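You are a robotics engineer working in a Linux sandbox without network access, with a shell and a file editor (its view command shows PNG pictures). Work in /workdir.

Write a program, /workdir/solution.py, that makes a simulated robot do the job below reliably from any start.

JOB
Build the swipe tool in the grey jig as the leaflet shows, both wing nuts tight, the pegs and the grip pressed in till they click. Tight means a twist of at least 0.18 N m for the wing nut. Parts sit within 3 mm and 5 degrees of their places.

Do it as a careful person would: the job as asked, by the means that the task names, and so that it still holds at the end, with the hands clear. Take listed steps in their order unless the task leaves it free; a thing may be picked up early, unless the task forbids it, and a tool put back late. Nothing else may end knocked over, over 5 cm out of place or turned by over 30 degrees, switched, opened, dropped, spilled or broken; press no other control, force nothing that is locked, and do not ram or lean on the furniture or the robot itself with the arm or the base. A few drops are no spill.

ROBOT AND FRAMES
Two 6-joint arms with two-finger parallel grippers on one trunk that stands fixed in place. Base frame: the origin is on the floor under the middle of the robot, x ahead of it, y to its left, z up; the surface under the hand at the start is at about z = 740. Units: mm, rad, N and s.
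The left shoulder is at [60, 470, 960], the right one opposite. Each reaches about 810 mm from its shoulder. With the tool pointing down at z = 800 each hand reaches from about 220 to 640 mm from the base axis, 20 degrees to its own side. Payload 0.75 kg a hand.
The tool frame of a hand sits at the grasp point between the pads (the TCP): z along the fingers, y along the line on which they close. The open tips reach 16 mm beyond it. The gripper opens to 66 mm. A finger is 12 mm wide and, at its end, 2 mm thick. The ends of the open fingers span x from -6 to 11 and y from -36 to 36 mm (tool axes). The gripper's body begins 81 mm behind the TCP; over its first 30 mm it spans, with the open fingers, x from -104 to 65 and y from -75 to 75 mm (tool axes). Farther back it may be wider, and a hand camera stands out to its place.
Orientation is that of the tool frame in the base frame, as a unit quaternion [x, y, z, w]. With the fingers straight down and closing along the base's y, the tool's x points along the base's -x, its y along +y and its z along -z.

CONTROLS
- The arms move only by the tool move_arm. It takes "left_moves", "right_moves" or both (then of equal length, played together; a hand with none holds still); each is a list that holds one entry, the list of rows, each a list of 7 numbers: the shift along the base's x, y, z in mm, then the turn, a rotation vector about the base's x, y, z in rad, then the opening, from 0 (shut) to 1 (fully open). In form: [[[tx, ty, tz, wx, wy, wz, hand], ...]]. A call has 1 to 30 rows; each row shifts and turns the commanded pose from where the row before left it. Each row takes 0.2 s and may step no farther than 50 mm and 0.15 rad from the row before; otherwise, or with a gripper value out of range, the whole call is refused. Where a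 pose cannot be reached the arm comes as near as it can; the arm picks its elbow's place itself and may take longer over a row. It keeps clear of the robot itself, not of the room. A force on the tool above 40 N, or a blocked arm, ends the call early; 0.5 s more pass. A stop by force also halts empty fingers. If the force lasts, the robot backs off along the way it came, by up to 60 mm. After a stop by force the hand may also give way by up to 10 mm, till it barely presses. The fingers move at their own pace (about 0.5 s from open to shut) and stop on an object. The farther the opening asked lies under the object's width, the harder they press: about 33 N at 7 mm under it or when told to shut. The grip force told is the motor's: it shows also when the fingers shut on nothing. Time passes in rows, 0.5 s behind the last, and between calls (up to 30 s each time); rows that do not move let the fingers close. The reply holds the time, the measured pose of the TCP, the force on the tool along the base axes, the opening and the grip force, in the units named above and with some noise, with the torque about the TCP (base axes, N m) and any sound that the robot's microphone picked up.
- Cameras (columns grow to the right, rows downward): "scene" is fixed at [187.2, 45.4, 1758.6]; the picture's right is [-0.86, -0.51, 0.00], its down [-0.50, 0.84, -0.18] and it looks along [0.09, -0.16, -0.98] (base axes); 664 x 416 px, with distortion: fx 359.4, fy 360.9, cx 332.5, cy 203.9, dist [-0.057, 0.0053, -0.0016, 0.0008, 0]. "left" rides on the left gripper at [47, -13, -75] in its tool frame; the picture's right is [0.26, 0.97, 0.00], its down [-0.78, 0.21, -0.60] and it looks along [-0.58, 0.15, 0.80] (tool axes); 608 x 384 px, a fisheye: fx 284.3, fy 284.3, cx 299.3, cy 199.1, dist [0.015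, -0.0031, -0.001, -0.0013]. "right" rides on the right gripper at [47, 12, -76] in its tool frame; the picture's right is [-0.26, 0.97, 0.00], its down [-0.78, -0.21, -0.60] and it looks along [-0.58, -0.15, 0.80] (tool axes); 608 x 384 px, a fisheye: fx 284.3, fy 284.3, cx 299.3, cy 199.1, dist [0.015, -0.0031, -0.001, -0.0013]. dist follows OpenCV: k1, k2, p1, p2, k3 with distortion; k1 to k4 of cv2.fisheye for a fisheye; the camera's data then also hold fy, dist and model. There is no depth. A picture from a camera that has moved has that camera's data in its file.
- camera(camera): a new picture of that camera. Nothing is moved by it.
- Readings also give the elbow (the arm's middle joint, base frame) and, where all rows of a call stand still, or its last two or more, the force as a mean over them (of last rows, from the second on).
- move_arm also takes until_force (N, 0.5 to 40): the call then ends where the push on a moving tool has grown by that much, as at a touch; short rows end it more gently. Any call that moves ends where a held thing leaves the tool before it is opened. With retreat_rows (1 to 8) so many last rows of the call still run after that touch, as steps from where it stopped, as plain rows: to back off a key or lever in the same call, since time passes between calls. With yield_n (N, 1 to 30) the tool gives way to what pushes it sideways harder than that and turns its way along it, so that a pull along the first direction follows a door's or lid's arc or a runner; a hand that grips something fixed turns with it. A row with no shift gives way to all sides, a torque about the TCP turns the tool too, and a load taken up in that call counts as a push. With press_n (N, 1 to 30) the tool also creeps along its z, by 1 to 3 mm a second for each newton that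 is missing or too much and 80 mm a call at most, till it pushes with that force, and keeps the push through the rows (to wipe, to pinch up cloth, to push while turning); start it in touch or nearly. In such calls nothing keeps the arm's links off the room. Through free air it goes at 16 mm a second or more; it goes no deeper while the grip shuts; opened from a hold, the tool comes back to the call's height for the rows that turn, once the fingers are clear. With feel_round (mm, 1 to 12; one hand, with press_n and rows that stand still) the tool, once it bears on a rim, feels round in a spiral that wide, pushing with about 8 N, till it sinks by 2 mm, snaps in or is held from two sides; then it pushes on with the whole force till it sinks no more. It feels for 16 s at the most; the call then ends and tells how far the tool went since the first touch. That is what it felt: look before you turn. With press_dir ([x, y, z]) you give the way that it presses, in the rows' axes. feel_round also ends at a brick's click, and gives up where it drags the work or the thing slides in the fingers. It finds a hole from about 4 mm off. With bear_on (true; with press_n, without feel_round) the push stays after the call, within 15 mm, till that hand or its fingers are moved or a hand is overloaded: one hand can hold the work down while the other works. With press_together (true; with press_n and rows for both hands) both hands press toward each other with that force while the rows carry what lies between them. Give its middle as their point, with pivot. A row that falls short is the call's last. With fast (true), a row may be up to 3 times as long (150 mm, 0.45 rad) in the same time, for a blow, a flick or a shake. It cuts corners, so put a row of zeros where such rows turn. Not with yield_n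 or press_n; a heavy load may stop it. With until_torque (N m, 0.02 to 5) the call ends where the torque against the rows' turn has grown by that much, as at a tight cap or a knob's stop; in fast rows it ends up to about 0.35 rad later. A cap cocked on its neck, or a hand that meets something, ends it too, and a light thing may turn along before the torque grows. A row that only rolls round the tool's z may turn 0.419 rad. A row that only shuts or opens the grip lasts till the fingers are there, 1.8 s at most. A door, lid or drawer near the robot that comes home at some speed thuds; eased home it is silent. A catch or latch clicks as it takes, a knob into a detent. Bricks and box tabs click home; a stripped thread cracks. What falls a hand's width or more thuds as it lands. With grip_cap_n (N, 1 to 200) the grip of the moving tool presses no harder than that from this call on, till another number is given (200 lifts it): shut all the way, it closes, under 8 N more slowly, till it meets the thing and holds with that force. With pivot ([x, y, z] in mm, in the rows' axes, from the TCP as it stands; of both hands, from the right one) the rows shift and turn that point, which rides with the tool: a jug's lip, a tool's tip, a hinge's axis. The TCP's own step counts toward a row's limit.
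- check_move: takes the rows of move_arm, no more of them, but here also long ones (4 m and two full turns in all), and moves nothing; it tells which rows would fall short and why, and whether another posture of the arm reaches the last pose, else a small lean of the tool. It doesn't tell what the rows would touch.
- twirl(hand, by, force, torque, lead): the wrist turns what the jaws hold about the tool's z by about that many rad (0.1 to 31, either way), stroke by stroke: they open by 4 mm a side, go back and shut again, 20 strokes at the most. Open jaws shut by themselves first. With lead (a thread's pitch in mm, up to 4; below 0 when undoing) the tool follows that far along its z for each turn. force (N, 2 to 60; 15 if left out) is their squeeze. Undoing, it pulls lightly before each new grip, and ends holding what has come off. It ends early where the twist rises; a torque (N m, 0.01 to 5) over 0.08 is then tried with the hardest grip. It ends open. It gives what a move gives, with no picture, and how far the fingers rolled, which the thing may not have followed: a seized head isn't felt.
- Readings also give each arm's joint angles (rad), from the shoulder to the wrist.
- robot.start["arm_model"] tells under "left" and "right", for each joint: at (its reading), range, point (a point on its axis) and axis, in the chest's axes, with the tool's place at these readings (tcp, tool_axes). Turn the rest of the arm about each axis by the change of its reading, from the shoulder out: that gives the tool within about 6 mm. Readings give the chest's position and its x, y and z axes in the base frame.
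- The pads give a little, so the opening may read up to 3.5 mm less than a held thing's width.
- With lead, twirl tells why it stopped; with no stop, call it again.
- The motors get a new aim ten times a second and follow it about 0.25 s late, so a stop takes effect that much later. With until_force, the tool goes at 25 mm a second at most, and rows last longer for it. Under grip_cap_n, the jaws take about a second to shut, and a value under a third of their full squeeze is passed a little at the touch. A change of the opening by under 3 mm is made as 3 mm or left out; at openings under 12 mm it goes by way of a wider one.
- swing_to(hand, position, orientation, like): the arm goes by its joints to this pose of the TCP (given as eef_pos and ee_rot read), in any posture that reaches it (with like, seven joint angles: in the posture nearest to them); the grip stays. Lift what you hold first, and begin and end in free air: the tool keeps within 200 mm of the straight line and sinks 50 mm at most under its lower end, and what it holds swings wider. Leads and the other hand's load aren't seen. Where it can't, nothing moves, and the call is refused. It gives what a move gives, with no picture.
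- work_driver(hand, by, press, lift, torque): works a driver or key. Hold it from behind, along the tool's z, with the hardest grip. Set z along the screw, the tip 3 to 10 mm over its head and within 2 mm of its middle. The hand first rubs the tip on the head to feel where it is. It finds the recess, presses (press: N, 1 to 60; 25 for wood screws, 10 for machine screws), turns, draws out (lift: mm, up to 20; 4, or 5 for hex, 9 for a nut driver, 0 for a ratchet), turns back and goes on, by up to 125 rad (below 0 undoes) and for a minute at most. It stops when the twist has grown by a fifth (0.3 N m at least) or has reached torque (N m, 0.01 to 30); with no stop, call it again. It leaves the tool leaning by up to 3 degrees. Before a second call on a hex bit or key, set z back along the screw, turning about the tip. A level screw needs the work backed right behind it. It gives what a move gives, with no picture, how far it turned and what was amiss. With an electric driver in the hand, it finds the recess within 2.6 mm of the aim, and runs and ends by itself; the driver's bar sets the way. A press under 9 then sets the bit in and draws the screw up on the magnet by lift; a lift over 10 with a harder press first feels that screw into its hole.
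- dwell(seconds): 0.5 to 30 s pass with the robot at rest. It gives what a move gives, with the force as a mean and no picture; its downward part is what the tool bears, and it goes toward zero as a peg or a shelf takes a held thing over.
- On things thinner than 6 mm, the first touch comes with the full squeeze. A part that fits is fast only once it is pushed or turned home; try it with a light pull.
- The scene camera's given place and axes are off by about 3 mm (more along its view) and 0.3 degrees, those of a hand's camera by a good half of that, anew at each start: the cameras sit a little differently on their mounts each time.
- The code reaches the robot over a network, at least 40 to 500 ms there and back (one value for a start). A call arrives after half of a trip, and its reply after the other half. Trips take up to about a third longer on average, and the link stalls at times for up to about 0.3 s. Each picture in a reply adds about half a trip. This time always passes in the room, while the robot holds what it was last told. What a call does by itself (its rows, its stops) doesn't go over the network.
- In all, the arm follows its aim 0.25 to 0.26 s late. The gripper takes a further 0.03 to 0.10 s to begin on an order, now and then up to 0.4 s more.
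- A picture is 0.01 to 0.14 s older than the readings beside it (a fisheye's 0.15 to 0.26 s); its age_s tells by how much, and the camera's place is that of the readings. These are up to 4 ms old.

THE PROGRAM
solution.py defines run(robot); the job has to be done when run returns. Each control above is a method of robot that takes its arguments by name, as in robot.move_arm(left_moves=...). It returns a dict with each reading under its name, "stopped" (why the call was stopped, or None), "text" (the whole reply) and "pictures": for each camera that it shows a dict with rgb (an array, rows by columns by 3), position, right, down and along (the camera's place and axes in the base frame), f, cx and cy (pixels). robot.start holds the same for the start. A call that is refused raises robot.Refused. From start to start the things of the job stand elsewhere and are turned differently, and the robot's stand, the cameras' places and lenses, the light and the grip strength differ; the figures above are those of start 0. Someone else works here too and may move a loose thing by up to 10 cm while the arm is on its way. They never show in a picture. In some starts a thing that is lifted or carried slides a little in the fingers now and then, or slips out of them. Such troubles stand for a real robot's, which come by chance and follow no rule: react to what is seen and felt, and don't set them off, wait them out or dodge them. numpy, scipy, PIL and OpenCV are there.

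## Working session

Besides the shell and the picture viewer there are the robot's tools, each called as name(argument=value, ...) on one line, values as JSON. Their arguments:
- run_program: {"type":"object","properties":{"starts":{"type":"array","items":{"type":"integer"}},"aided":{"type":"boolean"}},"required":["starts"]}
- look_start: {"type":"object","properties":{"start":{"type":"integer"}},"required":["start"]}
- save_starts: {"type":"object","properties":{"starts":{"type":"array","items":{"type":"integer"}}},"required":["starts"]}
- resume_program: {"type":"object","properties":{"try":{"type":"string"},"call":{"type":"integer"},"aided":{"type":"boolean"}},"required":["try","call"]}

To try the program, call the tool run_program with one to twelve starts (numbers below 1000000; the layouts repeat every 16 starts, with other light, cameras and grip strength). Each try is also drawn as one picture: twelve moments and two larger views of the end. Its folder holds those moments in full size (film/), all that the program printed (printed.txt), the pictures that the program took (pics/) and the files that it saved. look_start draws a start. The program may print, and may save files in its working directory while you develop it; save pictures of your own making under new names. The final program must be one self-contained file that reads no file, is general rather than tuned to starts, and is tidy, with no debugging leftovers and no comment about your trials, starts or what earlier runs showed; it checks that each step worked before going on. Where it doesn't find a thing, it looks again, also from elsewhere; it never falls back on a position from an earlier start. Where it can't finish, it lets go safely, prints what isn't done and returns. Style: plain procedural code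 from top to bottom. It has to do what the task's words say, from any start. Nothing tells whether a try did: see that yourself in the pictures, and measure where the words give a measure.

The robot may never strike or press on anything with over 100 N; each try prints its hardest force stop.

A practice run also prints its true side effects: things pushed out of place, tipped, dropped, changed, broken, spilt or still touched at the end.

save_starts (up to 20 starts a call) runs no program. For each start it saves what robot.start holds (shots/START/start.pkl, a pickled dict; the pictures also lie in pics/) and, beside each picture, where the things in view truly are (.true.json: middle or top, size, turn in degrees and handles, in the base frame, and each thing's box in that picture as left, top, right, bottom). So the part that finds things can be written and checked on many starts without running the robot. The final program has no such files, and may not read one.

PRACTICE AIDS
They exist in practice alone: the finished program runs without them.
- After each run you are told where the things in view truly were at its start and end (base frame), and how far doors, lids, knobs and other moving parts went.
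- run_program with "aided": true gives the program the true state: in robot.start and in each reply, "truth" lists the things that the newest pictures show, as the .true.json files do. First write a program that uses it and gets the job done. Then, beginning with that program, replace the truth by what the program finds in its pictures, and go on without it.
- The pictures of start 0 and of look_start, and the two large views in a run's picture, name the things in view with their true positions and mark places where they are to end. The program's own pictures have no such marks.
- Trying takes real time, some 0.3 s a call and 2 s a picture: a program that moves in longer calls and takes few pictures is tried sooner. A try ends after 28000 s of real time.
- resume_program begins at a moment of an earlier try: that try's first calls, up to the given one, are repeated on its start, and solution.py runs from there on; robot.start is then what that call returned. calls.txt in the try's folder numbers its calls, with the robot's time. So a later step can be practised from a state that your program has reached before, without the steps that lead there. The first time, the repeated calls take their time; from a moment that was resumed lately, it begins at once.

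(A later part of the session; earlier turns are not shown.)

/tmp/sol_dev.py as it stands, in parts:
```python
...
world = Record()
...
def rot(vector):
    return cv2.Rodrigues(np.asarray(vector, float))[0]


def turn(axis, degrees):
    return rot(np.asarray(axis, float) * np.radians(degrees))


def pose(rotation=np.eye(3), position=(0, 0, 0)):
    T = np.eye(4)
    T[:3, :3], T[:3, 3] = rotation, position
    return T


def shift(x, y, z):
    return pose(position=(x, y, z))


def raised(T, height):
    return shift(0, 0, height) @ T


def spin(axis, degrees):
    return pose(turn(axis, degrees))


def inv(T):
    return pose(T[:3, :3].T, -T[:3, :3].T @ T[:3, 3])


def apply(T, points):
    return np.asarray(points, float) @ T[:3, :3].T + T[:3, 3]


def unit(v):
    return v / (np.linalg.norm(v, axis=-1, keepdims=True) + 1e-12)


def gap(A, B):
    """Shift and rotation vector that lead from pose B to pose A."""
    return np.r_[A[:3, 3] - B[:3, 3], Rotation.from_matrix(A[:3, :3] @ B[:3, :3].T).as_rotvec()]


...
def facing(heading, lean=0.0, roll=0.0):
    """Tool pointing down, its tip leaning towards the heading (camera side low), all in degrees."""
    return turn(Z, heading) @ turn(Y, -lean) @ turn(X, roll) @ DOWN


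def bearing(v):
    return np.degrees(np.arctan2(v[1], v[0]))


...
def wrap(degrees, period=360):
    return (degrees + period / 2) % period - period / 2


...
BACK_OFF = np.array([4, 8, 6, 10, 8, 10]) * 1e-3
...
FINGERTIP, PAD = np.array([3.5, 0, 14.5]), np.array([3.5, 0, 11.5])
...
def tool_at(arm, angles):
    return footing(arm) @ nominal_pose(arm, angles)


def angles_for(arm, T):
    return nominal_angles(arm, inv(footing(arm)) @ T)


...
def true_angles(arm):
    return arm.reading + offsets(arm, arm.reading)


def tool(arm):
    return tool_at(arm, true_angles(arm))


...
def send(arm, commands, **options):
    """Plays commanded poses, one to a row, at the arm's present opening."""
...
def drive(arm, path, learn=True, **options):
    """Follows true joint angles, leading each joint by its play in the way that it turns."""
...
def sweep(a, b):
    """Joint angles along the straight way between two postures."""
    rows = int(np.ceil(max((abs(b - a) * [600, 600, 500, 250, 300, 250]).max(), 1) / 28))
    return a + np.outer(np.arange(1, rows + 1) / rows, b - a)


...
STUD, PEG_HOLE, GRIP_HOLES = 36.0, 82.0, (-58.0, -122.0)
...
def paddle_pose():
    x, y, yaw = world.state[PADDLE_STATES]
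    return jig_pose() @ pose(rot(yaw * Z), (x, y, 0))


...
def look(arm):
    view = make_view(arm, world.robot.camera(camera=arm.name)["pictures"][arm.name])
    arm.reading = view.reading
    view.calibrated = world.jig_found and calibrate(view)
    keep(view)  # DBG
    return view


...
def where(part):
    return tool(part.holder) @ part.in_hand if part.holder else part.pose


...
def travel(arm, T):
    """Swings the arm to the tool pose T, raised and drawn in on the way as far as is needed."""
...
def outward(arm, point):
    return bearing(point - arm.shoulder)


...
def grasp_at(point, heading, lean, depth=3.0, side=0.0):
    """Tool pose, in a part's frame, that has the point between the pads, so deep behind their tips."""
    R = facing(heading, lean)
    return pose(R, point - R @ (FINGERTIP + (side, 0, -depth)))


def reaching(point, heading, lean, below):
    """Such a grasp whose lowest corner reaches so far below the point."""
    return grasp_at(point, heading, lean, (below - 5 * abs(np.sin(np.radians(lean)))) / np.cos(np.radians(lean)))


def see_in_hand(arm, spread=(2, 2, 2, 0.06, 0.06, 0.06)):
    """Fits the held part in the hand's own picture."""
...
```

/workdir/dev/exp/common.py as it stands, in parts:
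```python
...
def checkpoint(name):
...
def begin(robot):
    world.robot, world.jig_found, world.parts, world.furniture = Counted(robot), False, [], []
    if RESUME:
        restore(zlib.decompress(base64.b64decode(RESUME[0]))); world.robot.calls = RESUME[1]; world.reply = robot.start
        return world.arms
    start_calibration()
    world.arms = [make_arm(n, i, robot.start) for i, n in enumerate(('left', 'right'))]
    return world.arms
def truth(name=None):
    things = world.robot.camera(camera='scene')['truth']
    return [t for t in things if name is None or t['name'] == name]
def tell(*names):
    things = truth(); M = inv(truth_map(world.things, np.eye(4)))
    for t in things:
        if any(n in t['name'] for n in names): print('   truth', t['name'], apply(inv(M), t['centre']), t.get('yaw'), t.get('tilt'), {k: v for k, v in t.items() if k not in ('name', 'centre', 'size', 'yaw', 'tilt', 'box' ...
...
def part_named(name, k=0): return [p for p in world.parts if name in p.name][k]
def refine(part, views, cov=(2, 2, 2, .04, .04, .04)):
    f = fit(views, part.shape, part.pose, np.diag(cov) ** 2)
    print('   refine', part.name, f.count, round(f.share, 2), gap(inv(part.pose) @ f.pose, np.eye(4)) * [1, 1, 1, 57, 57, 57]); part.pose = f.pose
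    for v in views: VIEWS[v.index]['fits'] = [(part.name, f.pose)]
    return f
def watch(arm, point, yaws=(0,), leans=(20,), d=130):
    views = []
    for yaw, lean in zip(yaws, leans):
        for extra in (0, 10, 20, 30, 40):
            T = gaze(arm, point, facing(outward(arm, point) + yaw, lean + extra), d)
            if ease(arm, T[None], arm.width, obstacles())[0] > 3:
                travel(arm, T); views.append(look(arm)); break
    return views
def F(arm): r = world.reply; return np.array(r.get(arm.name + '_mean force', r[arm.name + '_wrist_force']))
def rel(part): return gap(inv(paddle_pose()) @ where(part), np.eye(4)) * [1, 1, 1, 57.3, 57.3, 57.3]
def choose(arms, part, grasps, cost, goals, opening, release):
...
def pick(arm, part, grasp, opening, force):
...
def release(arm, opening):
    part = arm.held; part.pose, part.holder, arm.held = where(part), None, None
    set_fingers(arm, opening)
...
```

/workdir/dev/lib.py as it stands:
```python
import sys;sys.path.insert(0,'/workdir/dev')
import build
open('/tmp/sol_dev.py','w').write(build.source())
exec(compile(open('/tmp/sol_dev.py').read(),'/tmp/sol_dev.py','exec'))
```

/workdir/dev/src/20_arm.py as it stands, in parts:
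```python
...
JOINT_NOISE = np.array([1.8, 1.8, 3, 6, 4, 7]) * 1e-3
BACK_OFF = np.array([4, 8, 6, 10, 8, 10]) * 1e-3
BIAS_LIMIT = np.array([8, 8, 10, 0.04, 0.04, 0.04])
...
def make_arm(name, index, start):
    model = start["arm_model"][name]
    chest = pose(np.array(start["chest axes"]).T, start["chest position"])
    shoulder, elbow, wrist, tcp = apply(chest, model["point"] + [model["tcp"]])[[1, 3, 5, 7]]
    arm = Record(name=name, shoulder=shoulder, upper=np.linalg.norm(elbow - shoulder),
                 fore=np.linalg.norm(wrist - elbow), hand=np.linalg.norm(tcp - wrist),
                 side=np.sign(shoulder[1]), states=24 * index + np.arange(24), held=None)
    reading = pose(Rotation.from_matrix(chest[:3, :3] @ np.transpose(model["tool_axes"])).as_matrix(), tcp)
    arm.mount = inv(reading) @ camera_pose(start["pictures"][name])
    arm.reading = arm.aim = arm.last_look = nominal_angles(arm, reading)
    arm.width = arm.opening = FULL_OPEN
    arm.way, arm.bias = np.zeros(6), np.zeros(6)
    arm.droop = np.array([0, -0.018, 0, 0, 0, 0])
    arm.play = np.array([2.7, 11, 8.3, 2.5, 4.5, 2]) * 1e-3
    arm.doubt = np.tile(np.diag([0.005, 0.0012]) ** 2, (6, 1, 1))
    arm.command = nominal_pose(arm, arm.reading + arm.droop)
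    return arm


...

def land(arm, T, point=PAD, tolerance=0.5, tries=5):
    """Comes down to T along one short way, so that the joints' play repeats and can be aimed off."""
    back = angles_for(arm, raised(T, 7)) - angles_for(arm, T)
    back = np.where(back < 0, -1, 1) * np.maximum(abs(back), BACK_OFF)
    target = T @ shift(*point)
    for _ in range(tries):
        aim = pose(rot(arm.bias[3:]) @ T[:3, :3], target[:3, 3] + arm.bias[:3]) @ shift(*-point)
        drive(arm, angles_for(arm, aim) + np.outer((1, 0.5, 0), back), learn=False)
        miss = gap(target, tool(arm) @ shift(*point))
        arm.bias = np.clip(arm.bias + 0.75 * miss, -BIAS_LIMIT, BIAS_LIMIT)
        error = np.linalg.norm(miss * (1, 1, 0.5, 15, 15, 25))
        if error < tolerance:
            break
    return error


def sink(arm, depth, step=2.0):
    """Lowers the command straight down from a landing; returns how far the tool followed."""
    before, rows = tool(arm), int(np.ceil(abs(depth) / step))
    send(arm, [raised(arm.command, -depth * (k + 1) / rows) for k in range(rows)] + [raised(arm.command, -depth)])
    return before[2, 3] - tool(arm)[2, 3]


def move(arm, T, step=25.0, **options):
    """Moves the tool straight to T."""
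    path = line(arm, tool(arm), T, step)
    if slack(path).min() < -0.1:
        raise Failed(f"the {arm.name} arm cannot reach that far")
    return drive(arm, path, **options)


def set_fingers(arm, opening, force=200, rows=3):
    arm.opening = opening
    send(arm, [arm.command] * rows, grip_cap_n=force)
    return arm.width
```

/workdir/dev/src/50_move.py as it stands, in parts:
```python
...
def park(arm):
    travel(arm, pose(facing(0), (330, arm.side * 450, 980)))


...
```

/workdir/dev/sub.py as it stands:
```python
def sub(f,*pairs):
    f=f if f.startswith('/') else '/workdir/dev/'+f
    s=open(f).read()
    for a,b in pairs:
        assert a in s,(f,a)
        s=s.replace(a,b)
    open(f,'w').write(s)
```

View /tmp/m.png

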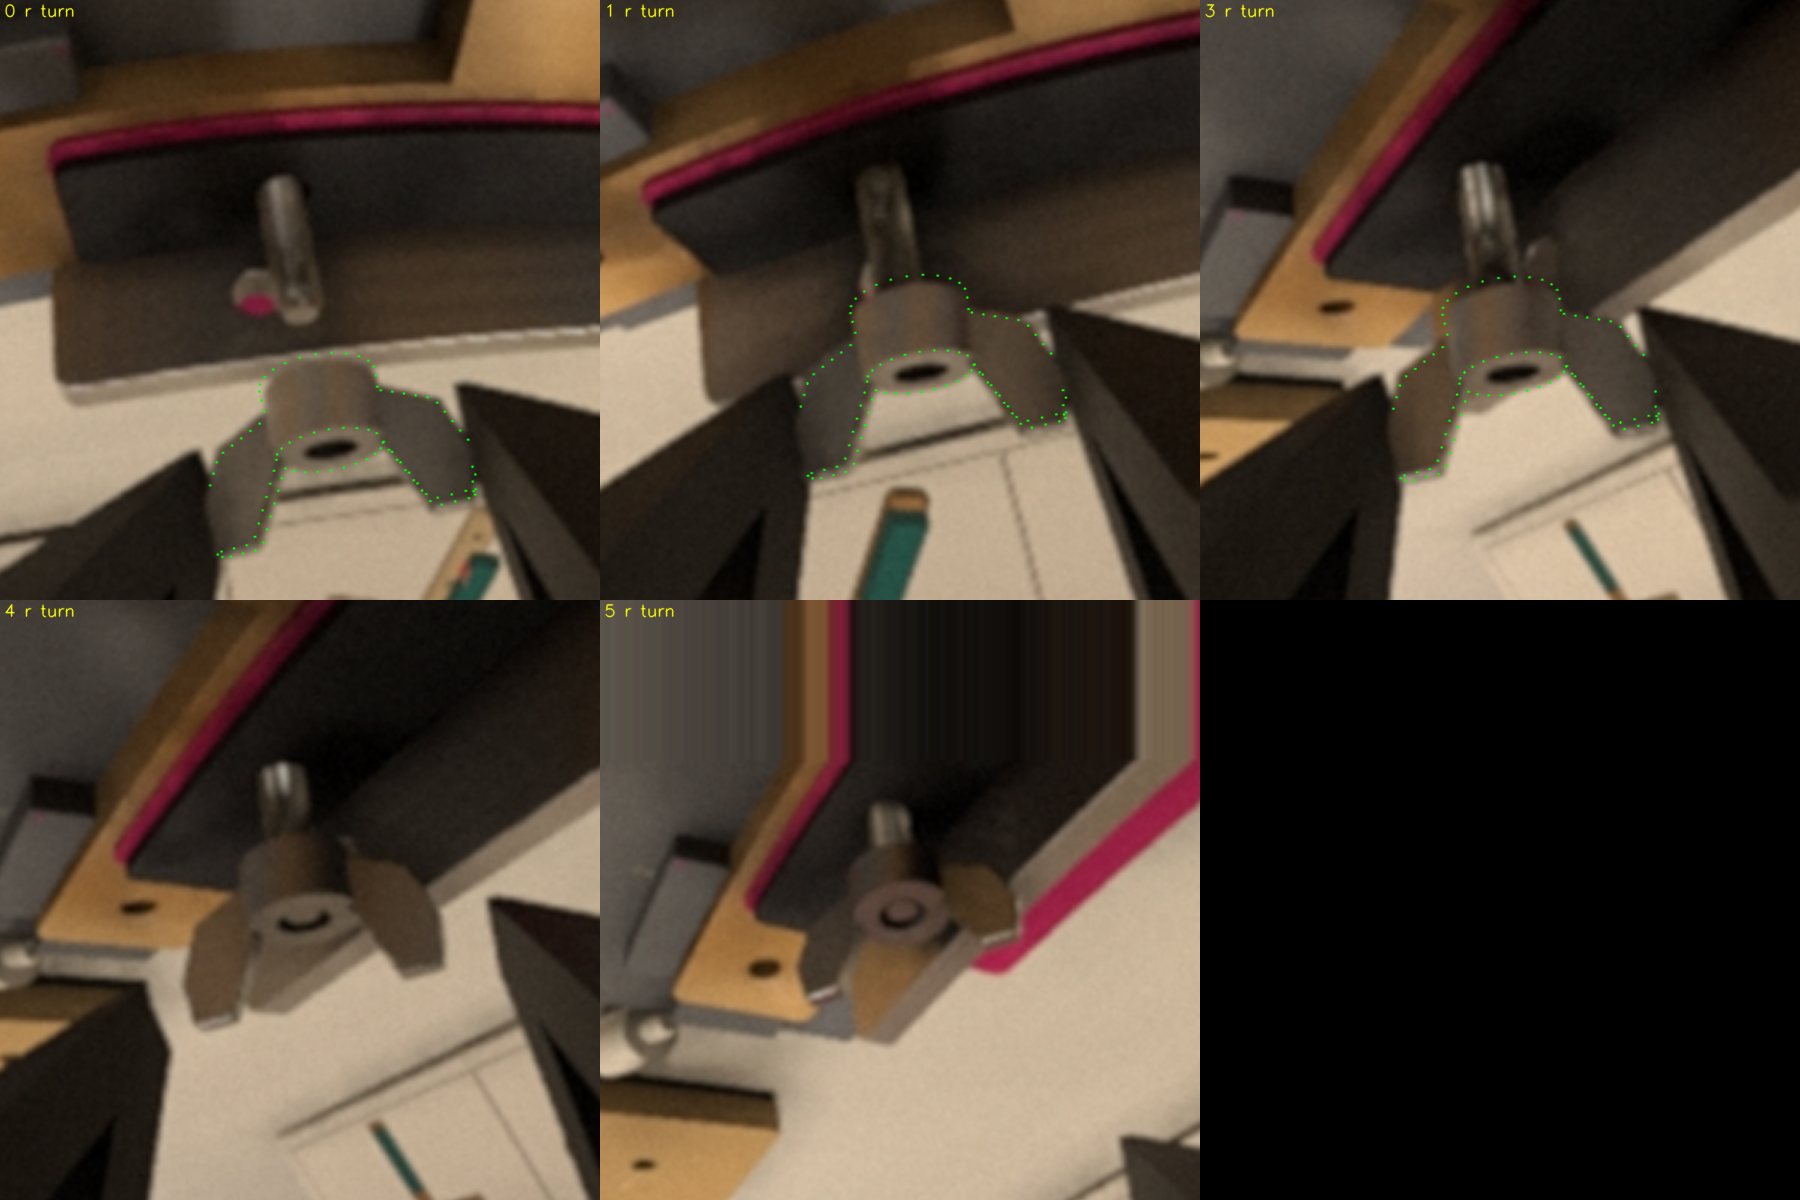

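```bash
cd /workdir/dev; sed -n '/rubber_on/,/bar_on/p' ../runs/013_start0/printed.txt | cut -c1-170 | head -60
python3 - <<'E'
exec(open('/workdir/dev/lib.py').read())
L=pickle.load(open('/workdir/runs/013_start0/log.pkl','rb'))
T=L['trace']
for k,t in enumerate(T):
    if 95<k<135: print(k,t['arm'][0],len(t['rows']),'cmd',t['command'][:3,3],'read',np.array(t['reply'][t['arm']+'_eef_pos']),'way',t['way'].astype(int),'lag',(t['aim']-t['reading'])*1e3,'droop',t['droop'][1:3]*1e3,t['play'][1:3]*1e3)
E
```

```text
== checkpoint rubber_on call 120 t=242.1
   refine clamp bar 523 0.89 [ 0.44 -0.69 -1.44  0.28  0.66  0.5 ]
bar (-90, 45) 11.361770638940545 5.747598687706618 3.335311916821637
   picked clamp bar err 0.49 width 21.0 grip 23.2
   in hand 119 0.88 [-0.1  -0.03 -0.25 -0.27 -0.57 -0.01] [(54, 0.95, 1.6)]
   in hand 121 0.89 [ 0.03  0.02 -0.04 -0.    0.24  0.  ] [(58, 1.0, 2.7), (38, 0.88, 2.0)]
   in hand 121 0.89 [ 0.03 -0.22 -0.1  -0.1   0.05 -0.03] [(118, 1.0, 3.4), (33, 0.87, 3.1)]
  over 0.73 [-0.54  0.39 26.94  0.17  0.25 -0.18] bias [ 0.19 -0.4   1.54 -5.6   2.01  2.73]
  down 3.1 [ 0.13 -1.1  23.87 -0.31  0.01 -0.23] [-11.3  12.7   6. ]
   in hand 118 0.87 [-0.04  0.06  0.05  0.08 -0.21  0.01] [(103, 0.96, 0.4)]
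  over 0.83 [ 0.06 -0.28 29.06 -0.32 -0.06 -0.1 ] bias [-0.6  -0.15  2.79  1.13 -0.54 -0.26]
  down 3.0 [ 0.17 -1.36 26.05 -0.48 -0.31 -0.24] [-8.5 11.4  3.5]
   in hand 112 0.83 [ 0.01  0.17 -0.03 -0.13 -0.08 -0.01] [(105, 0.97, 4.0), (27, 0.84, 0.5)]
  over 0.47 [ 0.9  -0.05 28.34 -0.03 -0.13  0.03] bias [-0.67  0.25  1.12 -4.16  3.08  0.85]
  down 4.1 [ 1.24 -0.01 24.22 -0.19 -0.39 -0.1 ] [-9.2 10.6  4.6]
   in hand 117 0.87 [-0.   -0.13  0.03 -0.17 -0.29  0.02] [(102, 0.96, 1.5)]
  over 1.74 [ 0.59 -0.58 29.52 -0.31 -0.43 -0.21] bias [-0.63 -0.52  5.54 -3.62  0.15  2.1 ]
  down -1.0 [ 1.53 -2.27 30.54 -0.69 -0.85 -0.1 ] [-2.3  3.7  3. ]
   in hand 114 0.85 [ 0.01 -0.09 -0.05 -0.08 -0.12 -0.  ] [(101, 0.99, 0.3), (31, 0.86, 1.2)]
  over 0.61 [ 0.55  0.86 27.81 -0.06 -0.36 -0.21] bias [-1.04  0.23  2.16 -0.11  0.73  0.26]
  down 3.5 [ 0.64  0.6  24.29 -0.12 -0.44 -0.16] [-10.3  11.8   4.3]
   in hand 124 0.91 [-0.03  0.14  0.09  0.07  0.6  -0.04] [(107, 0.96, 0.2)]
  over 2.1 [ 1.18 -1.07 30.89 -0.11 -0.13  0.08] bias [-0.41 -0.02  1.11 -3.4  -0.49  0.83]
  down 5.0 [ 1.59 -1.63 25.88 -0.2  -0.25  0.06] [-11.4  10.6   4.3]
   in hand 113 0.84 [-0.02  0.07  0.06 -0.08  0.05 -0.  ] [(100, 0.97, 0.0)]
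  low [ 3.38 -4.56 23.8  -1.32 -0.62  0.29] [-9.  10.6 10.5]
   truth clamp bar [12.5 -4.  14. ] -90.0 90 {'foot_top_z': [763.0, 785.0]}
   truth swipe paddle [-67.5   0.    8. ] -90.0 0 {'foot_top_z': [752.0, 785.0]}
== checkpoint bar_on call 186 t=347.5
96 l 4 cmd [439.62 -79.34 808.1 ] read [436.9 -74.1 793.5] way [-1  1 -1 -1 -1  1] lag [ 1.76 -1.04 -1.28 -7.35  4.88  1.83] droop [-27.37  -0.49] [12.28  5.59]
97 l 4 cmd [440.42 -79.64 809.7 ] read [437.5 -74.1 795. ] way [-1  1 -1 -1 -1  1] lag [ 0.54 -3.1   3.57 -9.07 -3.46  4.33] droop [-27.37  -0.49] [12.28  5.59]
98 l 5 cmd [440.42 -79.64 803.2 ] read [438.  -75.6 791.9] way [-1  1 -1 -1 -1  1] lag [  0.6  -12.45   7.02   7.29   5.06 -14.37] droop [-27.37  -0.49] [12.28  5.59]
99 l 4 cmd [440.82 -79.94 810.  ] read [438.3 -74.5 791.9] way [-1  1 -1 -1 -1  1] lag [ 0.53 -8.83  1.81 -1.9   5.42 -3.39] droop [-27.37  -0.49] [12.28  5.59]
100 l 4 cmd [440.52 -80.04 812.7 ] read [438.4 -73.7 792.9] way [-1  1 -1 -1 -1  1] lag [ -1.24 -11.33   0.93   1.36   5.05  -3.48] droop [-27.37  -0.49] [12.28  5.59]
101 l 4 cmd [440.12 -80.64 814.7 ] read [438.  -75.8 796.5] way [-1  1 -1 -1 -1  1] lag [ 0.91 -9.92  2.73  0.93  8.   -1.86] droop [-27.37  -0.49] [12.28  5.59]
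102 l 4 cmd [440.22 -79.74 813.9 ] read [438.2 -74.3 797.4] way [-1  1 -1 -1 -1  1] lag [-0.86 -8.02  5.28 -1.54 -0.12  1.29] droop [-27.37  -0.49] [12.28  5.59]
103 l 4 cmd [440.02 -79.94 812.5 ] read [438.  -74.8 797. ] way [-1  1 -1 -1 -1  1] lag [-1.45 -5.86  1.85  7.56  2.   -8.64] droop [-27.37  -0.49] [12.28  5.59]
104 l 5 cmd [440.02 -79.94 806.  ] read [438.  -75.9 794. ] way [-1  1 -1 -1 -1  1] lag [ -0.36 -13.8    5.64  14.47   7.55 -20.01] droop [-27.37  -0.49] [12.28  5.59]
105 l 4 cmd [440.72 -79.84 811.2 ] read [439.6 -74.5 795.6] way [-1  1 -1 -1 -1  1] lag [-1.35 -7.59  7.33 -3.28  0.23 -2.43] droop [-27.37  -0.49] [12.28  5.59]
106 l 4 cmd [440.12 -79.94 811.  ] read [438.4 -74.4 794.6] way [-1  1 -1 -1 -1  1] lag [-0.34 -8.28  7.85 -9.04 -1.14  4.85] droop [-27.37  -0.49] [12.28  5.59]
107 l 4 cmd [440.42 -80.14 811.6 ] read [438.2 -75.5 797.3] way [-1  1 -1 -1 -1  1] lag [ 0.87 -5.73  9.47 -9.64 -3.2   7.76] droop [-27.37  -0.49] [12.28  5.59]
108 l 4 cmd [440.82 -79.44 810.1 ] read [438.9 -74.7 796.2] way [-1  1 -1 -1 -1  1] lag [ 0.76 -4.09  7.23 -9.59 -0.68  6.28] droop [-27.37  -0.49] [12.28  5.59]
109 l 5 cmd [440.82 -79.44 803.6 ] read [439.1 -74.7 792.1] way [-1  1 -1 -1 -1  1] lag [  0.24 -11.32   5.54   1.4    7.24 -11.54] droop [-27.37  -0.49] [12.28  5.59]
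110 l 4 cmd [439.32 -79.34 809.5 ] read [437.1 -73.3 791.6] way [-1  1 -1 -1 -1  1] lag [ 0.43 -6.29 -2.12 -3.74  8.29 -0.54] droop [-27.37  -0.49] [12.28  5.59]
111 l 4 cmd [439.52 -80.24 812.4 ] read [436.7 -74.4 793.5] way [-1  1 -1 -1 -1  1] lag [-0.3  -9.03 -1.52  4.39  5.65 -3.39] droop [-27.37  -0.49] [12.28  5.59]
112 l 4 cmd [440.02 -80.34 813.9 ] read [436.8 -73.7 793.4] way [-1  1 -1 -1 -1  1] lag [ -0.44 -10.77  -1.04  -0.76   2.38   2.12] droop [-27.37  -0.49] [12.28  5.59]
113 l 4 cmd [440.42 -80.94 815.4 ] read [437.7 -75.2 795.3] way [-1  1 -1 -1 -1  1] lag [ -0.21 -14.34   7.52  -3.8   -1.55   2.87] droop [-27.37  -0.49] [12.28  5.59]
114 l 4 cmd [440.22 -80.44 815.5 ] read [438.6 -75.1 797.4] way [-1  1 -1 -1 -1  1] lag [ -1.39 -11.98   7.33   1.14   0.9   -7.66] droop [-27.37  -0.49] [12.28  5.59]
115 l 5 cmd [440.22 -80.44 809.  ] read [439.4 -76.8 798.4] way [-1  1 -1 -1 -1  1] lag [  0.   -12.64   8.96   6.87   9.19 -14.41] droop [-27.37  -0.49] [12.28  5.59]
116 l 4 cmd [440.02 -79.24 814.  ] read [437.9 -75.  797.7] way [-1  1 -1 -1 -1  1] lag [  0.63 -11.15  12.2   -4.47  -2.43   6.92] droop [-27.37  -0.49] [12.28  5.59]
117 l 4 cmd [440.22 -78.34 812.4 ] read [438.9 -74.  796.9] way [-1  1 -1 -1 -1  1] lag [ -0.52 -10.38  12.71  -2.84  -1.85   0.58] droop [-27.37  -0.49] [12.28  5.59]
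118 l 4 cmd [439.72 -78.14 811.3 ] read [438.9 -74.  796. ] way [-1  1 -1 -1 -1  1] lag [-0.43 -8.97  8.96  1.06  5.23 -1.51] droop [-27.37  -0.49] [12.28  5.59]
119 l 4 cmd [439.12 -78.04 810.9 ] read [436.8 -73.1 795.5] way [-1  1 -1 -1 -1  1] lag [-0.6  -8.06  8.51 -1.16 -3.8   6.92] droop [-27.37  -0.49] [12.28  5.59]
120 l 4 cmd [440.02 -78.44 810.9 ] read [438.6 -73.6 795.8] way [-1  1 -1 -1 -1  1] lag [-1.06 -7.41  7.51 -0.01  0.04 -3.14] droop [-27.37  -0.49] [12.28  5.59]
121 l 5 cmd [440.02 -78.44 804.4 ] read [438.6 -73.9 792.3] way [-1  1 -1 -1 -1  1] lag [ -0.58 -14.01   7.65   6.02   6.58 -10.88] droop [-27.37  -0.49] [12.28  5.59]
122 l 4 cmd [439.62 -80.24 810.7 ] read [436.6 -74.7 792.4] way [-1  1 -1 -1 -1  1] lag [  0.28 -11.28   7.51  -5.23  -3.08   6.93] droop [-27.37  -0.49] [12.28  5.59]
123 l 4 cmd [440.62 -80.64 813.  ] read [437.8 -74.9 793.2] way [-1  1 -1 -1 -1  1] lag [  0.96 -12.44   5.92  -8.56   1.08   4.21] droop [-27.37  -0.49] [12.28  5.59]
124 l 4 cmd [440.72 -80.94 814.6 ] read [437.7 -76.4 797.4] way [-1  1 -1 -1 -1  1] lag [ 1.3  -9.15  4.74  0.31  1.86 -4.34] droop [-27.37  -0.49] [12.28  5.59]
125 l 4 cmd [441.02 -80.14 813.2 ] read [438.  -74.7 796.8] way [-1  1 -1 -1 -1  1] lag [ 0.1  -6.6   4.04 -3.75 -2.97  2.59] droop [-27.37  -0.49] [12.28  5.59]
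126 l 4 cmd [441.02 -80.64 812.2 ] read [439.2 -75.7 798.8] way [-1  1 -1 -1 -1  1] lag [-0.34 -3.52  7.77 -7.56 -4.19  7.12] droop [-27.37  -0.49] [12.28  5.59]
127 l 5 cmd [441.02 -80.64 805.7 ] read [439.5 -76.3 793.8] way [-1  1 -1 -1 -1  1] lag [ -0.1  -14.97  12.11   0.03   2.35  -3.54] droop [-27.37  -0.49] [12.28  5.59]
128 l 8 cmd [441.02 -80.64 792.5 ] read [441.  -79.3 791.6] way [-1  1 -1 -1 -1  1] lag [  0.02 -25.32  15.86  29.41  19.42 -31.35] droop [-27.37  -0.49] [12.28  5.59]
129 l 3 cmd [441.02 -80.64 792.5 ] read [440.9 -78.5 791. ] way [-1  1 -1 -1 -1  1] lag [ -0.81 -26.28  17.85  23.71  14.02 -30.55] droop [-27.37  -0.49] [12.28  5.59]
130 l 4 cmd [446.12 -82.84 869.8 ] read [442.  -79.3 837.7] way [ 0 -1 -1  1  1 -1] lag [ -0.05 -12.6   14.78  -0.42  -5.78  -1.61] droop [-27.37  -0.49] [12.28  5.59]
131 l 28 cmd [324.52 456.46 991.  ] read [325.9 453.7 985.9] way [ 1 -1  1  1  1 -1] lag [  1.13  29.53 -11.81   9.59  14.1   -4.18] droop [-33.49   6.73] [15.19  5.22]
132 r 12 cmd [ 329.65 -301.17  798.09] read [ 331.  -300.7  797.5] way [ 1  1  1  1 -1 -1] lag [  3.06  -5.88   7.46  -9.59 -11.97   6.28] droop [-11.74  -3.79] [10.68  6.53]
133 r 21 cmd [ 315.75 -297.37  797.79] read [ 314.  -299.9  794.1] way [ 1  1 -1 -1  1  1] lag [ 1.7  -2.26  0.12  3.47  4.39  0.09] droop [-15.96   1.04] [9.83 6.65]
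134 r 30 cmd [ 341.85 -295.97  804.89] read [ 311.6 -300.8  803.4] way [-1  1 -1  1  1 -1] lag [ -151.12    65.6     -8.18   395.43     4.79 -1124.64] droop [-17.9    1.12] [9.77 6.63]
```

```bash
cd /workdir/dev; cat > exp/e15.py <<'E'
@guarded
def run(robot):
    left, right = begin(robot)
    arm = left
    for R in (facing(-90, 45), facing(-55, 5)):
        T = paddle_pose() @ pose(R, (0, 0, 70))
        travel(arm, T)
        print('play', arm.play * 1e3, 'droop', arm.droop * 1e3, true_angles(arm))
        for name, h, least, prof in (('old', 7, BACK_OFF, (1, .5, 0)), ('big', 12, np.array([6, 20, 16, 16, 14, 16]) * 1e-3, (1, .5, 0)),
                                     ('big1', 12, np.array([6, 20, 16, 16, 14, 16]) * 1e-3, (1, 1, 0)), ('big2', 16, np.array([10, 28, 22, 26, 20, 28]) * 1e-3, (1, 1, .45, 0)),
                                     ('big3', 12, np.array([6, 20, 16, 16, 14, 16]) * 1e-3, (1, 1, .5, .2, 0))):
            back = angles_for(arm, raised(T, h)) - angles_for(arm, T)
            back = np.where(back < 0, -1, 1) * np.maximum(abs(back), least)
            P, Q = [], []
            for k in range(12):
                drive(arm, angles_for(arm, T) + np.outer(prof, back), learn=False)
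                P.append(gap(tool(arm) @ shift(*PAD), T @ shift(*PAD)))
                if k % 2:
                    before = tool(arm) @ shift(*PAD)
                    send(arm, [raised(arm.command, -5)] * 2)
                    Q.append(gap(tool(arm) @ shift(*PAD), before))
            P, Q = np.array(P) * [1, 1, 1, 1e3, 1e3, 1e3], np.array(Q)
            print(name, 'mean', P.mean(0), 'std', P.std(0), 'sink', Q.mean(0)[:3], Q.std(0)[:3], 'back', gap(tool_at(arm, angles_for(arm, T) + back), T)[:3])
E
python3 build.py e15 013_start0 rubber_on
```

```text
resume 013_start0 call 120
1084 lines
```

resume_program(try="013_start0", call=120, aided=true)

```text
start 0: the program ran to its end; ended at 506 s after 182 calls; force stops 0; side effects: none; picture: runs/015_start0/film.png
truly, at the start (base frame, mm): swipe sheet middle [378.0, 221.0, 761.0], turned 2.0 degrees; rubber strip middle [380.0, 161.0, 761.0], turned 2.0 degrees; clamp bar middle [383.0, 108.0, 763.0], turned 2.0 degrees; wing nut middle [328.0, -292.0, 761.0], turned -179.0 degrees; wing nut middle [277.0, -307.0, 747.0], turned -32.0 degrees; guide peg middle [307.0, -197.0, 751.0], turned -95.0 degrees; guide peg middle [429.0, -197.0, 751.0], turned -105.0 degrees; teal grip middle [343.0, -410.0, 751.0], turned 0.0 degrees; parts block middle [390.0, -290.0, 750.0], turned -90.0 degrees; swipe paddle middle [378.0, -75.0, 768.0], turned -90.0 degrees; strip rest middle [380.0, 171.0, 750.0], turned -88.0 degrees; leaflet middle [719.0, -195.0, 873.0], turned -90.0 degrees
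truly, at the end (base frame, mm): swipe sheet middle [460.0, -75.0, 762.0], turned -90.0 degrees; rubber strip middle [444.0, -74.0, 764.0], turned -90.0 degrees; clamp bar middle [383.0, 108.0, 763.0], turned 2.0 degrees; wing nut middle [328.0, -292.0, 761.0], turned -179.0 degrees; wing nut middle [277.0, -307.0, 747.0], turned -32.0 degrees; guide peg middle [307.0, -197.0, 751.0], turned -95.0 degrees; guide peg middle [429.0, -197.0, 751.0], turned -105.0 degrees; teal grip middle [343.0, -410.0, 751.0], turned 0.0 degrees; swipe paddle middle [377.0, -75.0, 768.0], turned -90.0 degrees; strip rest middle [380.0, 171.0, 750.0], turned -88.0 degrees; parts block middle [390.0, -290.0, 750.0], turned -90.0 degrees; leaflet middle [719.0, -195.0, 873.0], turned -90.0 degrees; teal t-shirt middle [403.0, -720.0, 770.0], its own corners (two of the hem, then the upper outer ends) [[326.0, -699.0, 742.0], [392.0, -749.0, 745.0], [391.0, -806.0, 741.0], [348.0, -631.0, 741.0]], the middle of its top edge [502.0, -745.0, 749.0], 17% lying open
play [ 2.08 13.51  5.85  1.83  2.2   1.1 ] droop [ -1.17 -29.56   4.36  -2.31  -8.51   4.85] [-0.82  1.17  0.78 -0.8   0.75  1.24]
old mean [-0.35  0.76 -3.82  3.52  3.18  1.38] std [0.58 0.58 2.39 3.73 2.51 1.35] sink [ 0.14 -0.47 -1.36] [0.49 0.66 2.2 ] back [2.91 0.74 8.68]
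big mean [ 0.77  0.27 -0.18 -1.02 -1.84  2.45] std [0.43 0.4  1.47 3.64 1.66 2.79] sink [-0.23  0.03 -4.12] [0.49 0.28 1.51] back [ 5.38  0.03 17.07]
big1 mean [ 1.32 -0.48  2.27 -4.27 -4.1   1.66] std [0.61 0.51 0.66 1.47 1.56 2.63] sink [-0.15  0.29 -5.79] [0.15 0.22 0.95] back [ 5.38  0.03 17.07]
big2 mean [ 0.77 -0.51  1.82 -2.68 -3.47 -0.71] std [0.33 0.53 0.51 1.96 1.32 0.94] sink [-0.37  0.25 -5.53] [0.32 0.34 0.78] back [ 8.51  0.96 23.67]
big3 mean [ 0.51 -0.24  1.14 -1.61 -4.89  0.88] std [0.7  0.46 1.45 2.88 3.18 2.28] sink [-0.35  0.36 -5.25] [0.46 0.24 1.24] back [ 5.38  0.03 17.07]
play [ 1.92 13.51  5.85  2.06  2.2   1.29] droop [ -0.1  -29.56   4.36  -0.09  -8.51   2.75] [-0.96  1.42  0.1  -0.01  1.53  0.01]
old mean [-28.73  40.76 -12.9   -2.13   2.91   1.27] std [0.88 1.45 6.62 7.71 4.86 1.35] sink [-0.46  0.59 -8.38] [0.87 1.09 4.96] back [-29.15  42.72  -0.82]
big mean [-28.01  40.78 -10.68  -3.05  -0.15   1.9 ] std [0.92 1.21 5.84 6.69 5.6  2.03] sink [ -1.11   1.11 -11.13] [1.17 1.72 7.27] back [-30.25  44.33   1.75]
big1 mean [-28.07  40.99  -9.75  -3.09   0.66   3.05] std [0.86 1.27 4.94 6.58 5.08 2.  ] sink [-0.21  0.02 -8.28] [1.14 1.35 6.03] back [-30.25  44.33   1.75]
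big2 mean [-28.44  40.22 -10.19  -2.9   -4.91  -1.89] std [0.45 0.91 4.65 4.65 3.57 2.31] sink [-0.06  0.06 -6.67] [0.93 1.45 7.54] back [-30.55  45.55   4.77]
big3 mean [-27.99  40.49 -11.47  -3.54  -5.    -1.41] std [0.63 1.02 4.99 4.92 4.13 2.44] sink [-0.34  0.23 -7.45] [1.03 1.45 7.23] back [-30.25  44.33   1.75]
```

```bash
cd /workdir/dev; python3 - <<'E'
from sub import sub
sub('src/20_arm.py',
('BACK_OFF = np.array([4, 8, 6, 10, 8, 10]) * 1e-3','BACK_OFF = np.array([8, 26, 20, 22, 18, 22]) * 1e-3'),
('raised(T, 7)) - angles_for','raised(T, 14)) - angles_for'),
('np.outer((1, 0.5, 0), back)','np.outer((1, 1, 0.45, 0), back)'),
('def land(arm, T, point=PAD, tolerance=0.5, tries=5):','def land(arm, T, point=PAD, tolerance=0.5, tries=8):'),
('''    for _ in range(tries):
        aim =''','''    for attempt in range(tries):
        aim ='''),
('arm.bias + 0.75 * miss','arm.bias + miss / (1.15 + 0.6 * min(arm.landings, 3))'),
('''        error = np.linalg.norm(miss * (1, 1, 0.5, 15, 15, 25))
        if error < tolerance:''','''        arm.landings += 1
        error = np.linalg.norm(miss * (1, 1, 0.3, 15, 15, 25))
        if error < tolerance * (1 + 0.08 * attempt):'''),
('''def sink(arm, depth, step=2.0):''','''def sink(arm, depth, step=6.0):'''),
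('arm.way, arm.bias = np.zeros(6), np.zeros(6)','arm.way, arm.bias, arm.landings = np.zeros(6), np.zeros(6), 0'),
)
sub('src/50_move.py',('arm.bias = np.zeros(6)','arm.bias, arm.landings = np.zeros(6), 0'))
E
cat >> exp/common.py <<'E'
def said(r):
    return [l for l in r.text.split('\n') if l and not any(l.startswith(k) for k in ('time_s','left_','right_','chest','right j','left j'))]
E
cat > exp/e16.py <<'E'
def place_bar(left):
    name, z, x, w, force = 'bar', 5, 0, 22, 25
    part = part_named(name); world.tag = name
    set_fingers(left, 66)
    refine(part, watch(left, part.pose[:3, 3], (30, -60, 100), (15, 15, 0), 150))
    opts = [(h, l) for h in (90, -90) for l in range(-45, 56, 5)]
    thick = part.shape.boxes[0][0][2]
    grasps = np.array([reaching((x, 0, thick), h, l, 4.5 + thick) for h, l in opts])
    goals = [paddle_pose() @ shift(0, 0, z + 8) @ spin(Z, a) for a in (0, 180)]
    s, a, b, k, arm, goal = choose([left], part, grasps, np.array([abs(l - 10) * .05 for h, l in opts]), goals, min(66, w + 16), w + 6)
    goal = inv(paddle_pose()) @ goal
    pick(arm, part, grasps[k], min(66, w + 16), force)
    see_in_hand(arm, (1, 1.5, 1.5, .03, .03, .02)); sp = (.5, .7, .7, .02, .02, .01)
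    at = lambda h: paddle_pose() @ raised(goal, h - z - 8) @ inv(part.in_hand)
    travel(arm, at(55)); see_in_hand(arm, sp)
    land(arm, at(28), part.in_hand[:3, 3], 1); see_in_hand(arm, sp)
    for n, off in enumerate([(0, 0), (0, 0), (.7, 0), (-.7, 0), (0, .7), (0, -.7)]):
        c = world.robot.calls
        e = land(arm, shift(*off, 0) @ at(27), part.in_hand[:3, 3], 0.45)
        print('  over', world.robot.calls - c, round(e, 2), rel(part), 'bias', arm.bias * [1, 1, 1, 1e3, 1e3, 1e3])
        d = sink(arm, 4); print('  down', round(d, 1), rel(part), F(arm))
        d = sink(arm, 4); print('  down', round(d, 1), rel(part), F(arm)); see_in_hand(arm, sp)
        if rel(part)[2] < 21.5: break
    sink(arm, rel(part)[2] - z - 8); print('  low', rel(part), F(arm))
    release(arm, min(66, w + 8)); move(arm, raised(tool(arm), 50)); tell(name, 'paddle')
    part.pose = paddle_pose() @ raised(goal, -8)
    park(left)
@guarded
def run(robot):
    left, right = begin(robot)
    left.landings = right.landings = 0
    place_bar(left)
    checkpoint('strips')
    arm = right; world.tag = 'nut'
    part = part_named('nut', 0)
    refine(part, watch(arm, apply(part.pose, (0, 0, 9)), (0, -70, 70), (15, 25, 25), 115), (1.5, 1.5, 1.5, .03, .03, .03))
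    opts = [(h, l, s) for h in (0, 180) for l in range(-60, 61, 5) for s in (-1.5, 0, 1.5)]
    grasps = np.array([grasp_at((0, 0, 13), h, l, 3.5, s) for h, l, s in opts])
    goals = [paddle_pose() @ shift(0, -STUD, 22) @ spin(Z, a) for a in range(0, 180, 10)]
    s, a, b, k, arm, goal = choose([arm], part, grasps, np.array([abs(s) * .2 + (l < 0) * 3 for h, l, s in opts]), goals, 44, 38)
    print('nut', opts[k], s, a, b); goal = inv(paddle_pose()) @ goal
    pick(arm, part, grasps[k], 44, 20)
    see_in_hand(arm, (1, 1, 1, .04, .06, .04)); sp = (.5, .5, .5, .02, .04, .02)
    at = lambda h: paddle_pose() @ raised(goal, h - 22) @ inv(part.in_hand)
    travel(arm, at(55)); see_in_hand(arm, sp)
    land(arm, at(28), part.in_hand[:3, 3], 1); see_in_hand(arm, sp); tell('nut')
    world.goal = goal
    checkpoint('nut_over')
    e = land(arm, at(27), part.in_hand[:3, 3], 0.4); print('  over', round(e, 2), rel(part))
    for n in range(3):
        d = sink(arm, 4); print('  down', round(d, 1), rel(part), F(arm)); see_in_hand(arm, sp); tell('nut')
    checkpoint('nut_down')
    release(arm, 42); look(arm); tell('nut')
    move(arm, raised(tool(arm), 40)); look(arm); tell('nut')
    checkpoint('released')
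E
python3 build.py e16 013_start0 rubber_on
```

```text
resume 013_start0 call 120
1119 lines
```

resume_program(try="013_start0", call=120, aided=true)

```text
start 0: the program ran to its end; ended at 361 s after 69 calls; force stops 0; side effects: none; picture: runs/016_start0/film.png
truly, at the start (base frame, mm): swipe sheet middle [378.0, 221.0, 761.0], turned 2.0 degrees; rubber strip middle [380.0, 161.0, 761.0], turned 2.0 degrees; clamp bar middle [383.0, 108.0, 763.0], turned 2.0 degrees; wing nut middle [328.0, -292.0, 761.0], turned -179.0 degrees; wing nut middle [277.0, -307.0, 747.0], turned -32.0 degrees; guide peg middle [307.0, -197.0, 751.0], turned -95.0 degrees; guide peg middle [429.0, -197.0, 751.0], turned -105.0 degrees; teal grip middle [343.0, -410.0, 751.0], turned 0.0 degrees; parts block middle [390.0, -290.0, 750.0], turned -90.0 degrees; swipe paddle middle [378.0, -75.0, 768.0], turned -90.0 degrees; strip rest middle [380.0, 171.0, 750.0], turned -88.0 degrees; leaflet middle [719.0, -195.0, 873.0], turned -90.0 degrees
truly, at the end (base frame, mm): swipe sheet middle [461.0, -74.0, 762.0], turned -89.0 degrees; rubber strip middle [445.0, -74.0, 764.0], turned -90.0 degrees; clamp bar middle [445.0, -74.0, 769.0], turned -90.0 degrees; wing nut middle [445.0, -111.0, 787.0], turned 50.0 degrees; wing nut middle [277.0, -307.0, 747.0], turned -32.0 degrees; guide peg middle [307.0, -197.0, 751.0], turned -95.0 degrees; guide peg middle [429.0, -197.0, 751.0], turned -105.0 degrees; teal grip middle [343.0, -410.0, 751.0], turned 0.0 degrees; swipe paddle middle [378.0, -75.0, 768.0], turned -90.0 degrees; parts block middle [390.0, -290.0, 750.0], turned -90.0 degrees; leaflet middle [719.0, -195.0, 873.0], turned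 -90.0 degrees; strip rest middle [380.0, 171.0, 750.0], turned -88.0 degrees
    0.42 27.02  0.27  0.02 -0.1 ] bias [ 1.03 -1.37  2.05 -7.8  -5.5   7.38]
  down 4.2 [-0.57  0.66 22.78  0.39  0.12 -0.04] [-11.1  13.6   5. ]
  down 3.1 [-0.09  0.49 19.67  0.29  0.01 -0.07] [-10.9  11.7   4.1]
   in hand 118 0.88 [-0.03  0.2   0.12 -0.21  0.04 -0.03] [(100, 0.92, 3.1)]
  low [-0.32  0.88 12.27  0.06  0.14 -0.03] [-11.   12.1   4.3]
   truth clamp bar [-1.5  0.   9. ] -90.0 0 {'foot_top_z': [766.0, 772.0]}
   truth swipe paddle [-68.5   0.    8. ] -90.0 0 {'foot_top_z': [752.0, 785.0]}
== checkpoint strips call 153 t=308.1
   refine wing nut 146 0.45 [-0.17  1.52 -1.07 -1.36 -0.84  0.55]
nut (180, 45, -1.5) 15.7 1.3924961486441179 12.862648825460635
   picked wing nut err 0.56 width 30.8 grip 19.8
   in hand 68 0.71 [-0.22  0.65  0.09  0.2  -3.42 -0.8 ] []
   in hand 38 0.4 [ 0.01 -0.13 -0.05  0.68  0.13  0.2 ] [(36, 1.0, 1.0)]
   in hand 39 0.41 [ 0.02  0.05 -0.01  0.23  0.1   0.13] [(32, 0.82, 2.6)]
   truth wing nut [ -1.5 -36.   40. ] 51.0 4 {'foot_top_z': [790.0, 809.0]}
   truth wing nut [-168.5 -232.   -13. ] -32.0 90 {'foot_top_z': [740.0, 754.0]}
== checkpoint nut_over call 173 t=350.1
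  over 0.4 [ -0.14 -35.64  26.89   0.26   0.01 140.07]
  down 3.5 [ -0.12 -35.26  23.34   0.28  -0.13 140.14] [ -7.6 -10.9   3.7]
   in hand 41 0.44 [ 0.04  0.    0.01  0.14 -0.18  0.05] [(34, 0.79, 0.7)]
   truth wing nut [ -0.5 -35.   35. ] 51.0 3 {'foot_top_z': [786.0, 805.0]}
   truth wing nut [-168.5 -232.   -13. ] -32.0 90 {'foot_top_z': [740.0, 754.0]}
  down 3.0 [  0.91 -34.77  20.93   0.44   0.02 140.31] [ -8.5 -13.2   6.9]
   in hand 43 0.46 [ 0.04  0.12  0.07  0.25 -0.21  0.05] [(34, 0.81, 15.5)]
   truth wing nut [ -0.5 -35.   33. ] 51.0 3 {'foot_top_z': [784.0, 803.0]}
   truth wing nut [-168.5 -232.   -13. ] -32.0 90 {'foot_top_z': [740.0, 754.0]}
  down 5.8 [  0.36 -35.13  15.63   0.7    0.25 140.4 ] [-5.4 -9.   3.7]
   in hand 38 0.42 [-0.08 -0.02  0.16  0.76 -0.73  0.21] [(39, 0.8, 7.4)]
   truth wing nut [  0.5 -35.   28. ] 50.0 5 {'foot_top_z': [777.0, 798.0]}
   truth wing nut [-168.5 -232.   -13. ] -32.0 90 {'foot_top_z': [740.0, 754.0]}
== checkpoint nut_down call 183 t=356.6
   truth wing nut [ -0.5 -36.   27. ] 50.0 0 {'foot_top_z': [778.0, 796.0]}
   truth wing nut [-168.5 -232.   -13. ] -32.0 90 {'foot_top_z': [740.0, 754.0]}
   truth wing nut [ -0.5 -36.   27. ] 50.0 0 {'foot_top_z': [778.0, 796.0]}
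   truth wing nut [-168.5 -232.   -13. ] -32.0 90 {'foot_top_z': [740.0, 754.0]}
== checkpoint released call 189 t=360.4
```

```bash
cd /workdir; cut -c1-170 runs/016_start0/printed.txt | grep -v -- '-168'
```

```text
   refine clamp bar 526 0.9 [ 0.34 -0.51 -1.23  0.22  0.77  0.47]
   picked clamp bar err 0.77 width 21.0 grip 22.7
   in hand 119 0.89 [-0.15  0.05 -0.32 -0.28 -0.48  0.03] [(54, 0.95, 1.3)]
   in hand 122 0.9 [ 0.03  0.04 -0.04 -0.01  0.14  0.  ] [(84, 1.0, 0.8), (38, 0.88, 2.3)]
   in hand 123 0.91 [ 0.02 -0.2  -0.09 -0.11 -0.16  0.03] [(108, 0.97, 0.4), (28, 0.85, 1.4)]
  over 2 0.43 [ 0.    0.42 27.02  0.27  0.02 -0.1 ] bias [ 1.03 -1.37  2.05 -7.8  -5.5   7.38]
  down 4.2 [-0.57  0.66 22.78  0.39  0.12 -0.04] [-11.1  13.6   5. ]
  down 3.1 [-0.09  0.49 19.67  0.29  0.01 -0.07] [-10.9  11.7   4.1]
   in hand 118 0.88 [-0.03  0.2   0.12 -0.21  0.04 -0.03] [(100, 0.92, 3.1)]
  low [-0.32  0.88 12.27  0.06  0.14 -0.03] [-11.   12.1   4.3]
   truth clamp bar [-1.5  0.   9. ] -90.0 0 {'foot_top_z': [766.0, 772.0]}
   truth swipe paddle [-68.5   0.    8. ] -90.0 0 {'foot_top_z': [752.0, 785.0]}
== checkpoint strips call 153 t=308.1
   refine wing nut 146 0.45 [-0.17  1.52 -1.07 -1.36 -0.84  0.55]
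nut (180, 45, -1.5) 15.7 1.3924961486441179 12.862648825460635
   picked wing nut err 0.56 width 30.8 grip 19.8
   in hand 68 0.71 [-0.22  0.65  0.09  0.2  -3.42 -0.8 ] []
   in hand 38 0.4 [ 0.01 -0.13 -0.05  0.68  0.13  0.2 ] [(36, 1.0, 1.0)]
   in hand 39 0.41 [ 0.02  0.05 -0.01  0.23  0.1   0.13] [(32, 0.82, 2.6)]
   truth wing nut [ -1.5 -36.   40. ] 51.0 4 {'foot_top_z': [790.0, 809.0]}
== checkpoint nut_over call 173 t=350.1
  over 0.4 [ -0.14 -35.64  26.89   0.26   0.01 140.07]
  down 3.5 [ -0.12 -35.26  23.34   0.28  -0.13 140.14] [ -7.6 -10.9   3.7]
   in hand 41 0.44 [ 0.04  0.    0.01  0.14 -0.18  0.05] [(34, 0.79, 0.7)]
   truth wing nut [ -0.5 -35.   35. ] 51.0 3 {'foot_top_z': [786.0, 805.0]}
  down 3.0 [  0.91 -34.77  20.93   0.44   0.02 140.31] [ -8.5 -13.2   6.9]
   in hand 43 0.46 [ 0.04  0.12  0.07  0.25 -0.21  0.05] [(34, 0.81, 15.5)]
   truth wing nut [ -0.5 -35.   33. ] 51.0 3 {'foot_top_z': [784.0, 803.0]}
  down 5.8 [  0.36 -35.13  15.63   0.7    0.25 140.4 ] [-5.4 -9.   3.7]
   in hand 38 0.42 [-0.08 -0.02  0.16  0.76 -0.73  0.21] [(39, 0.8, 7.4)]
   truth wing nut [  0.5 -35.   28. ] 50.0 5 {'foot_top_z': [777.0, 798.0]}
== checkpoint nut_down call 183 t=356.6
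   truth wing nut [ -0.5 -36.   27. ] 50.0 0 {'foot_top_z': [778.0, 796.0]}
   truth wing nut [ -0.5 -36.   27. ] 50.0 0 {'foot_top_z': [778.0, 796.0]}
== checkpoint released call 189 t=360.4
```

```bash
cd /workdir/dev; cat > exp/e17.py <<'E'
def rolled(arm, T, radians):
    wrist = np.array([0, 0, -arm.hand])
    return T @ shift(*FINGERTIP) @ pose(rot(unit(FINGERTIP - wrist) * radians)) @ shift(*-FINGERTIP)
def nut_truth():
    return min([t for t in truth('wing nut')], key=lambda t: -t['centre'][2])
def twist(arm):
    return round(float(np.array(world.reply[arm.name + '_torque']) @ tool(arm)[:3, 2]), 3)
@guarded
def run(robot):
    left, right = begin(robot)
    arm = right; world.tag = 'fork'
    part = part_named('nut', 0); part.pose = paddle_pose() @ shift(0, -STUD, 18) @ spin(Z, 140)
    centre = apply(paddle_pose(), (0, -STUD, 0))
    set_fingers(arm, 19)
    lean = 28
    for stroke in range(16):
        t = nut_truth(); wings = t['yaw']; z = t['foot_top_z'][0] - 760
        base = facing(outward(arm, centre), lean)
        options = []
        for phi in range(-180, 180, 3):
            R = base @ turn(Z, phi)
            T = pose(R, centre + (z + 9) * Z - R @ FINGERTIP)
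            a = angles_for(arm, T)
            if abs(wrap(bearing(R[:, 1]) - wings - 90, 180)) < 3 and a[5] > -2.8: options.append((a[5], phi, T))
        j6, phi, T = min(options, key=lambda o: o[0])
        if stroke == 0: travel(arm, raised(T, 30))
        else: drive(arm, sweep(true_angles(arm), angles_for(arm, raised(T, 30))))
        e = land(arm, raised(T, 14), FINGERTIP, 0.9)
        if stroke < 1: look(arm)
        sink(arm, 14); sink(arm, tool(arm)[2, 3] - T[2, 3]); T0 = tool(arm)
        if stroke < 1: look(arm)
        print(stroke, 'wings', wings, t['foot_top_z'], t.get('tilt'), 'j6', round(j6, 2), 'at', gap(T0, T)[:3], {k: v for k, v in t.items() if k not in ('name', 'centre', 'size', 'yaw', 'tilt', 'box', 'foot_top_z')})
        span = min(2.75 - j6, 4.2); out = []
        for k in range(3):
            r = drive(arm, np.array([angles_for(arm, rolled(arm, T0, a)) for a in np.linspace(k * span / 3, (k + 1) * span / 3, 12)[1:]]), learn=False, until_torque=0.2)
            out.append((twist(arm), np.round(gap(tool(arm) @ shift(*FINGERTIP), T0 @ shift(*FINGERTIP))[:3], 1).tolist(), r.stopped, *said(r)))
            if stroke < 1: look(arm)
            if r.stopped: break
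        print('   ', out)
        if r.stopped: checkpoint(f'stop{stroke}')
        T1 = tool(arm)
        drive(arm, np.array([angles_for(arm, rolled(arm, T1, -a)) for a in (.15, .3, .45)]), learn=False)
        move(arm, raised(tool(arm), 25), 10)
    t = nut_truth(); print(t)
E
python3 build.py e17 016_start0 released
```

```text
resume 016_start0 call 189
1108 lines
```

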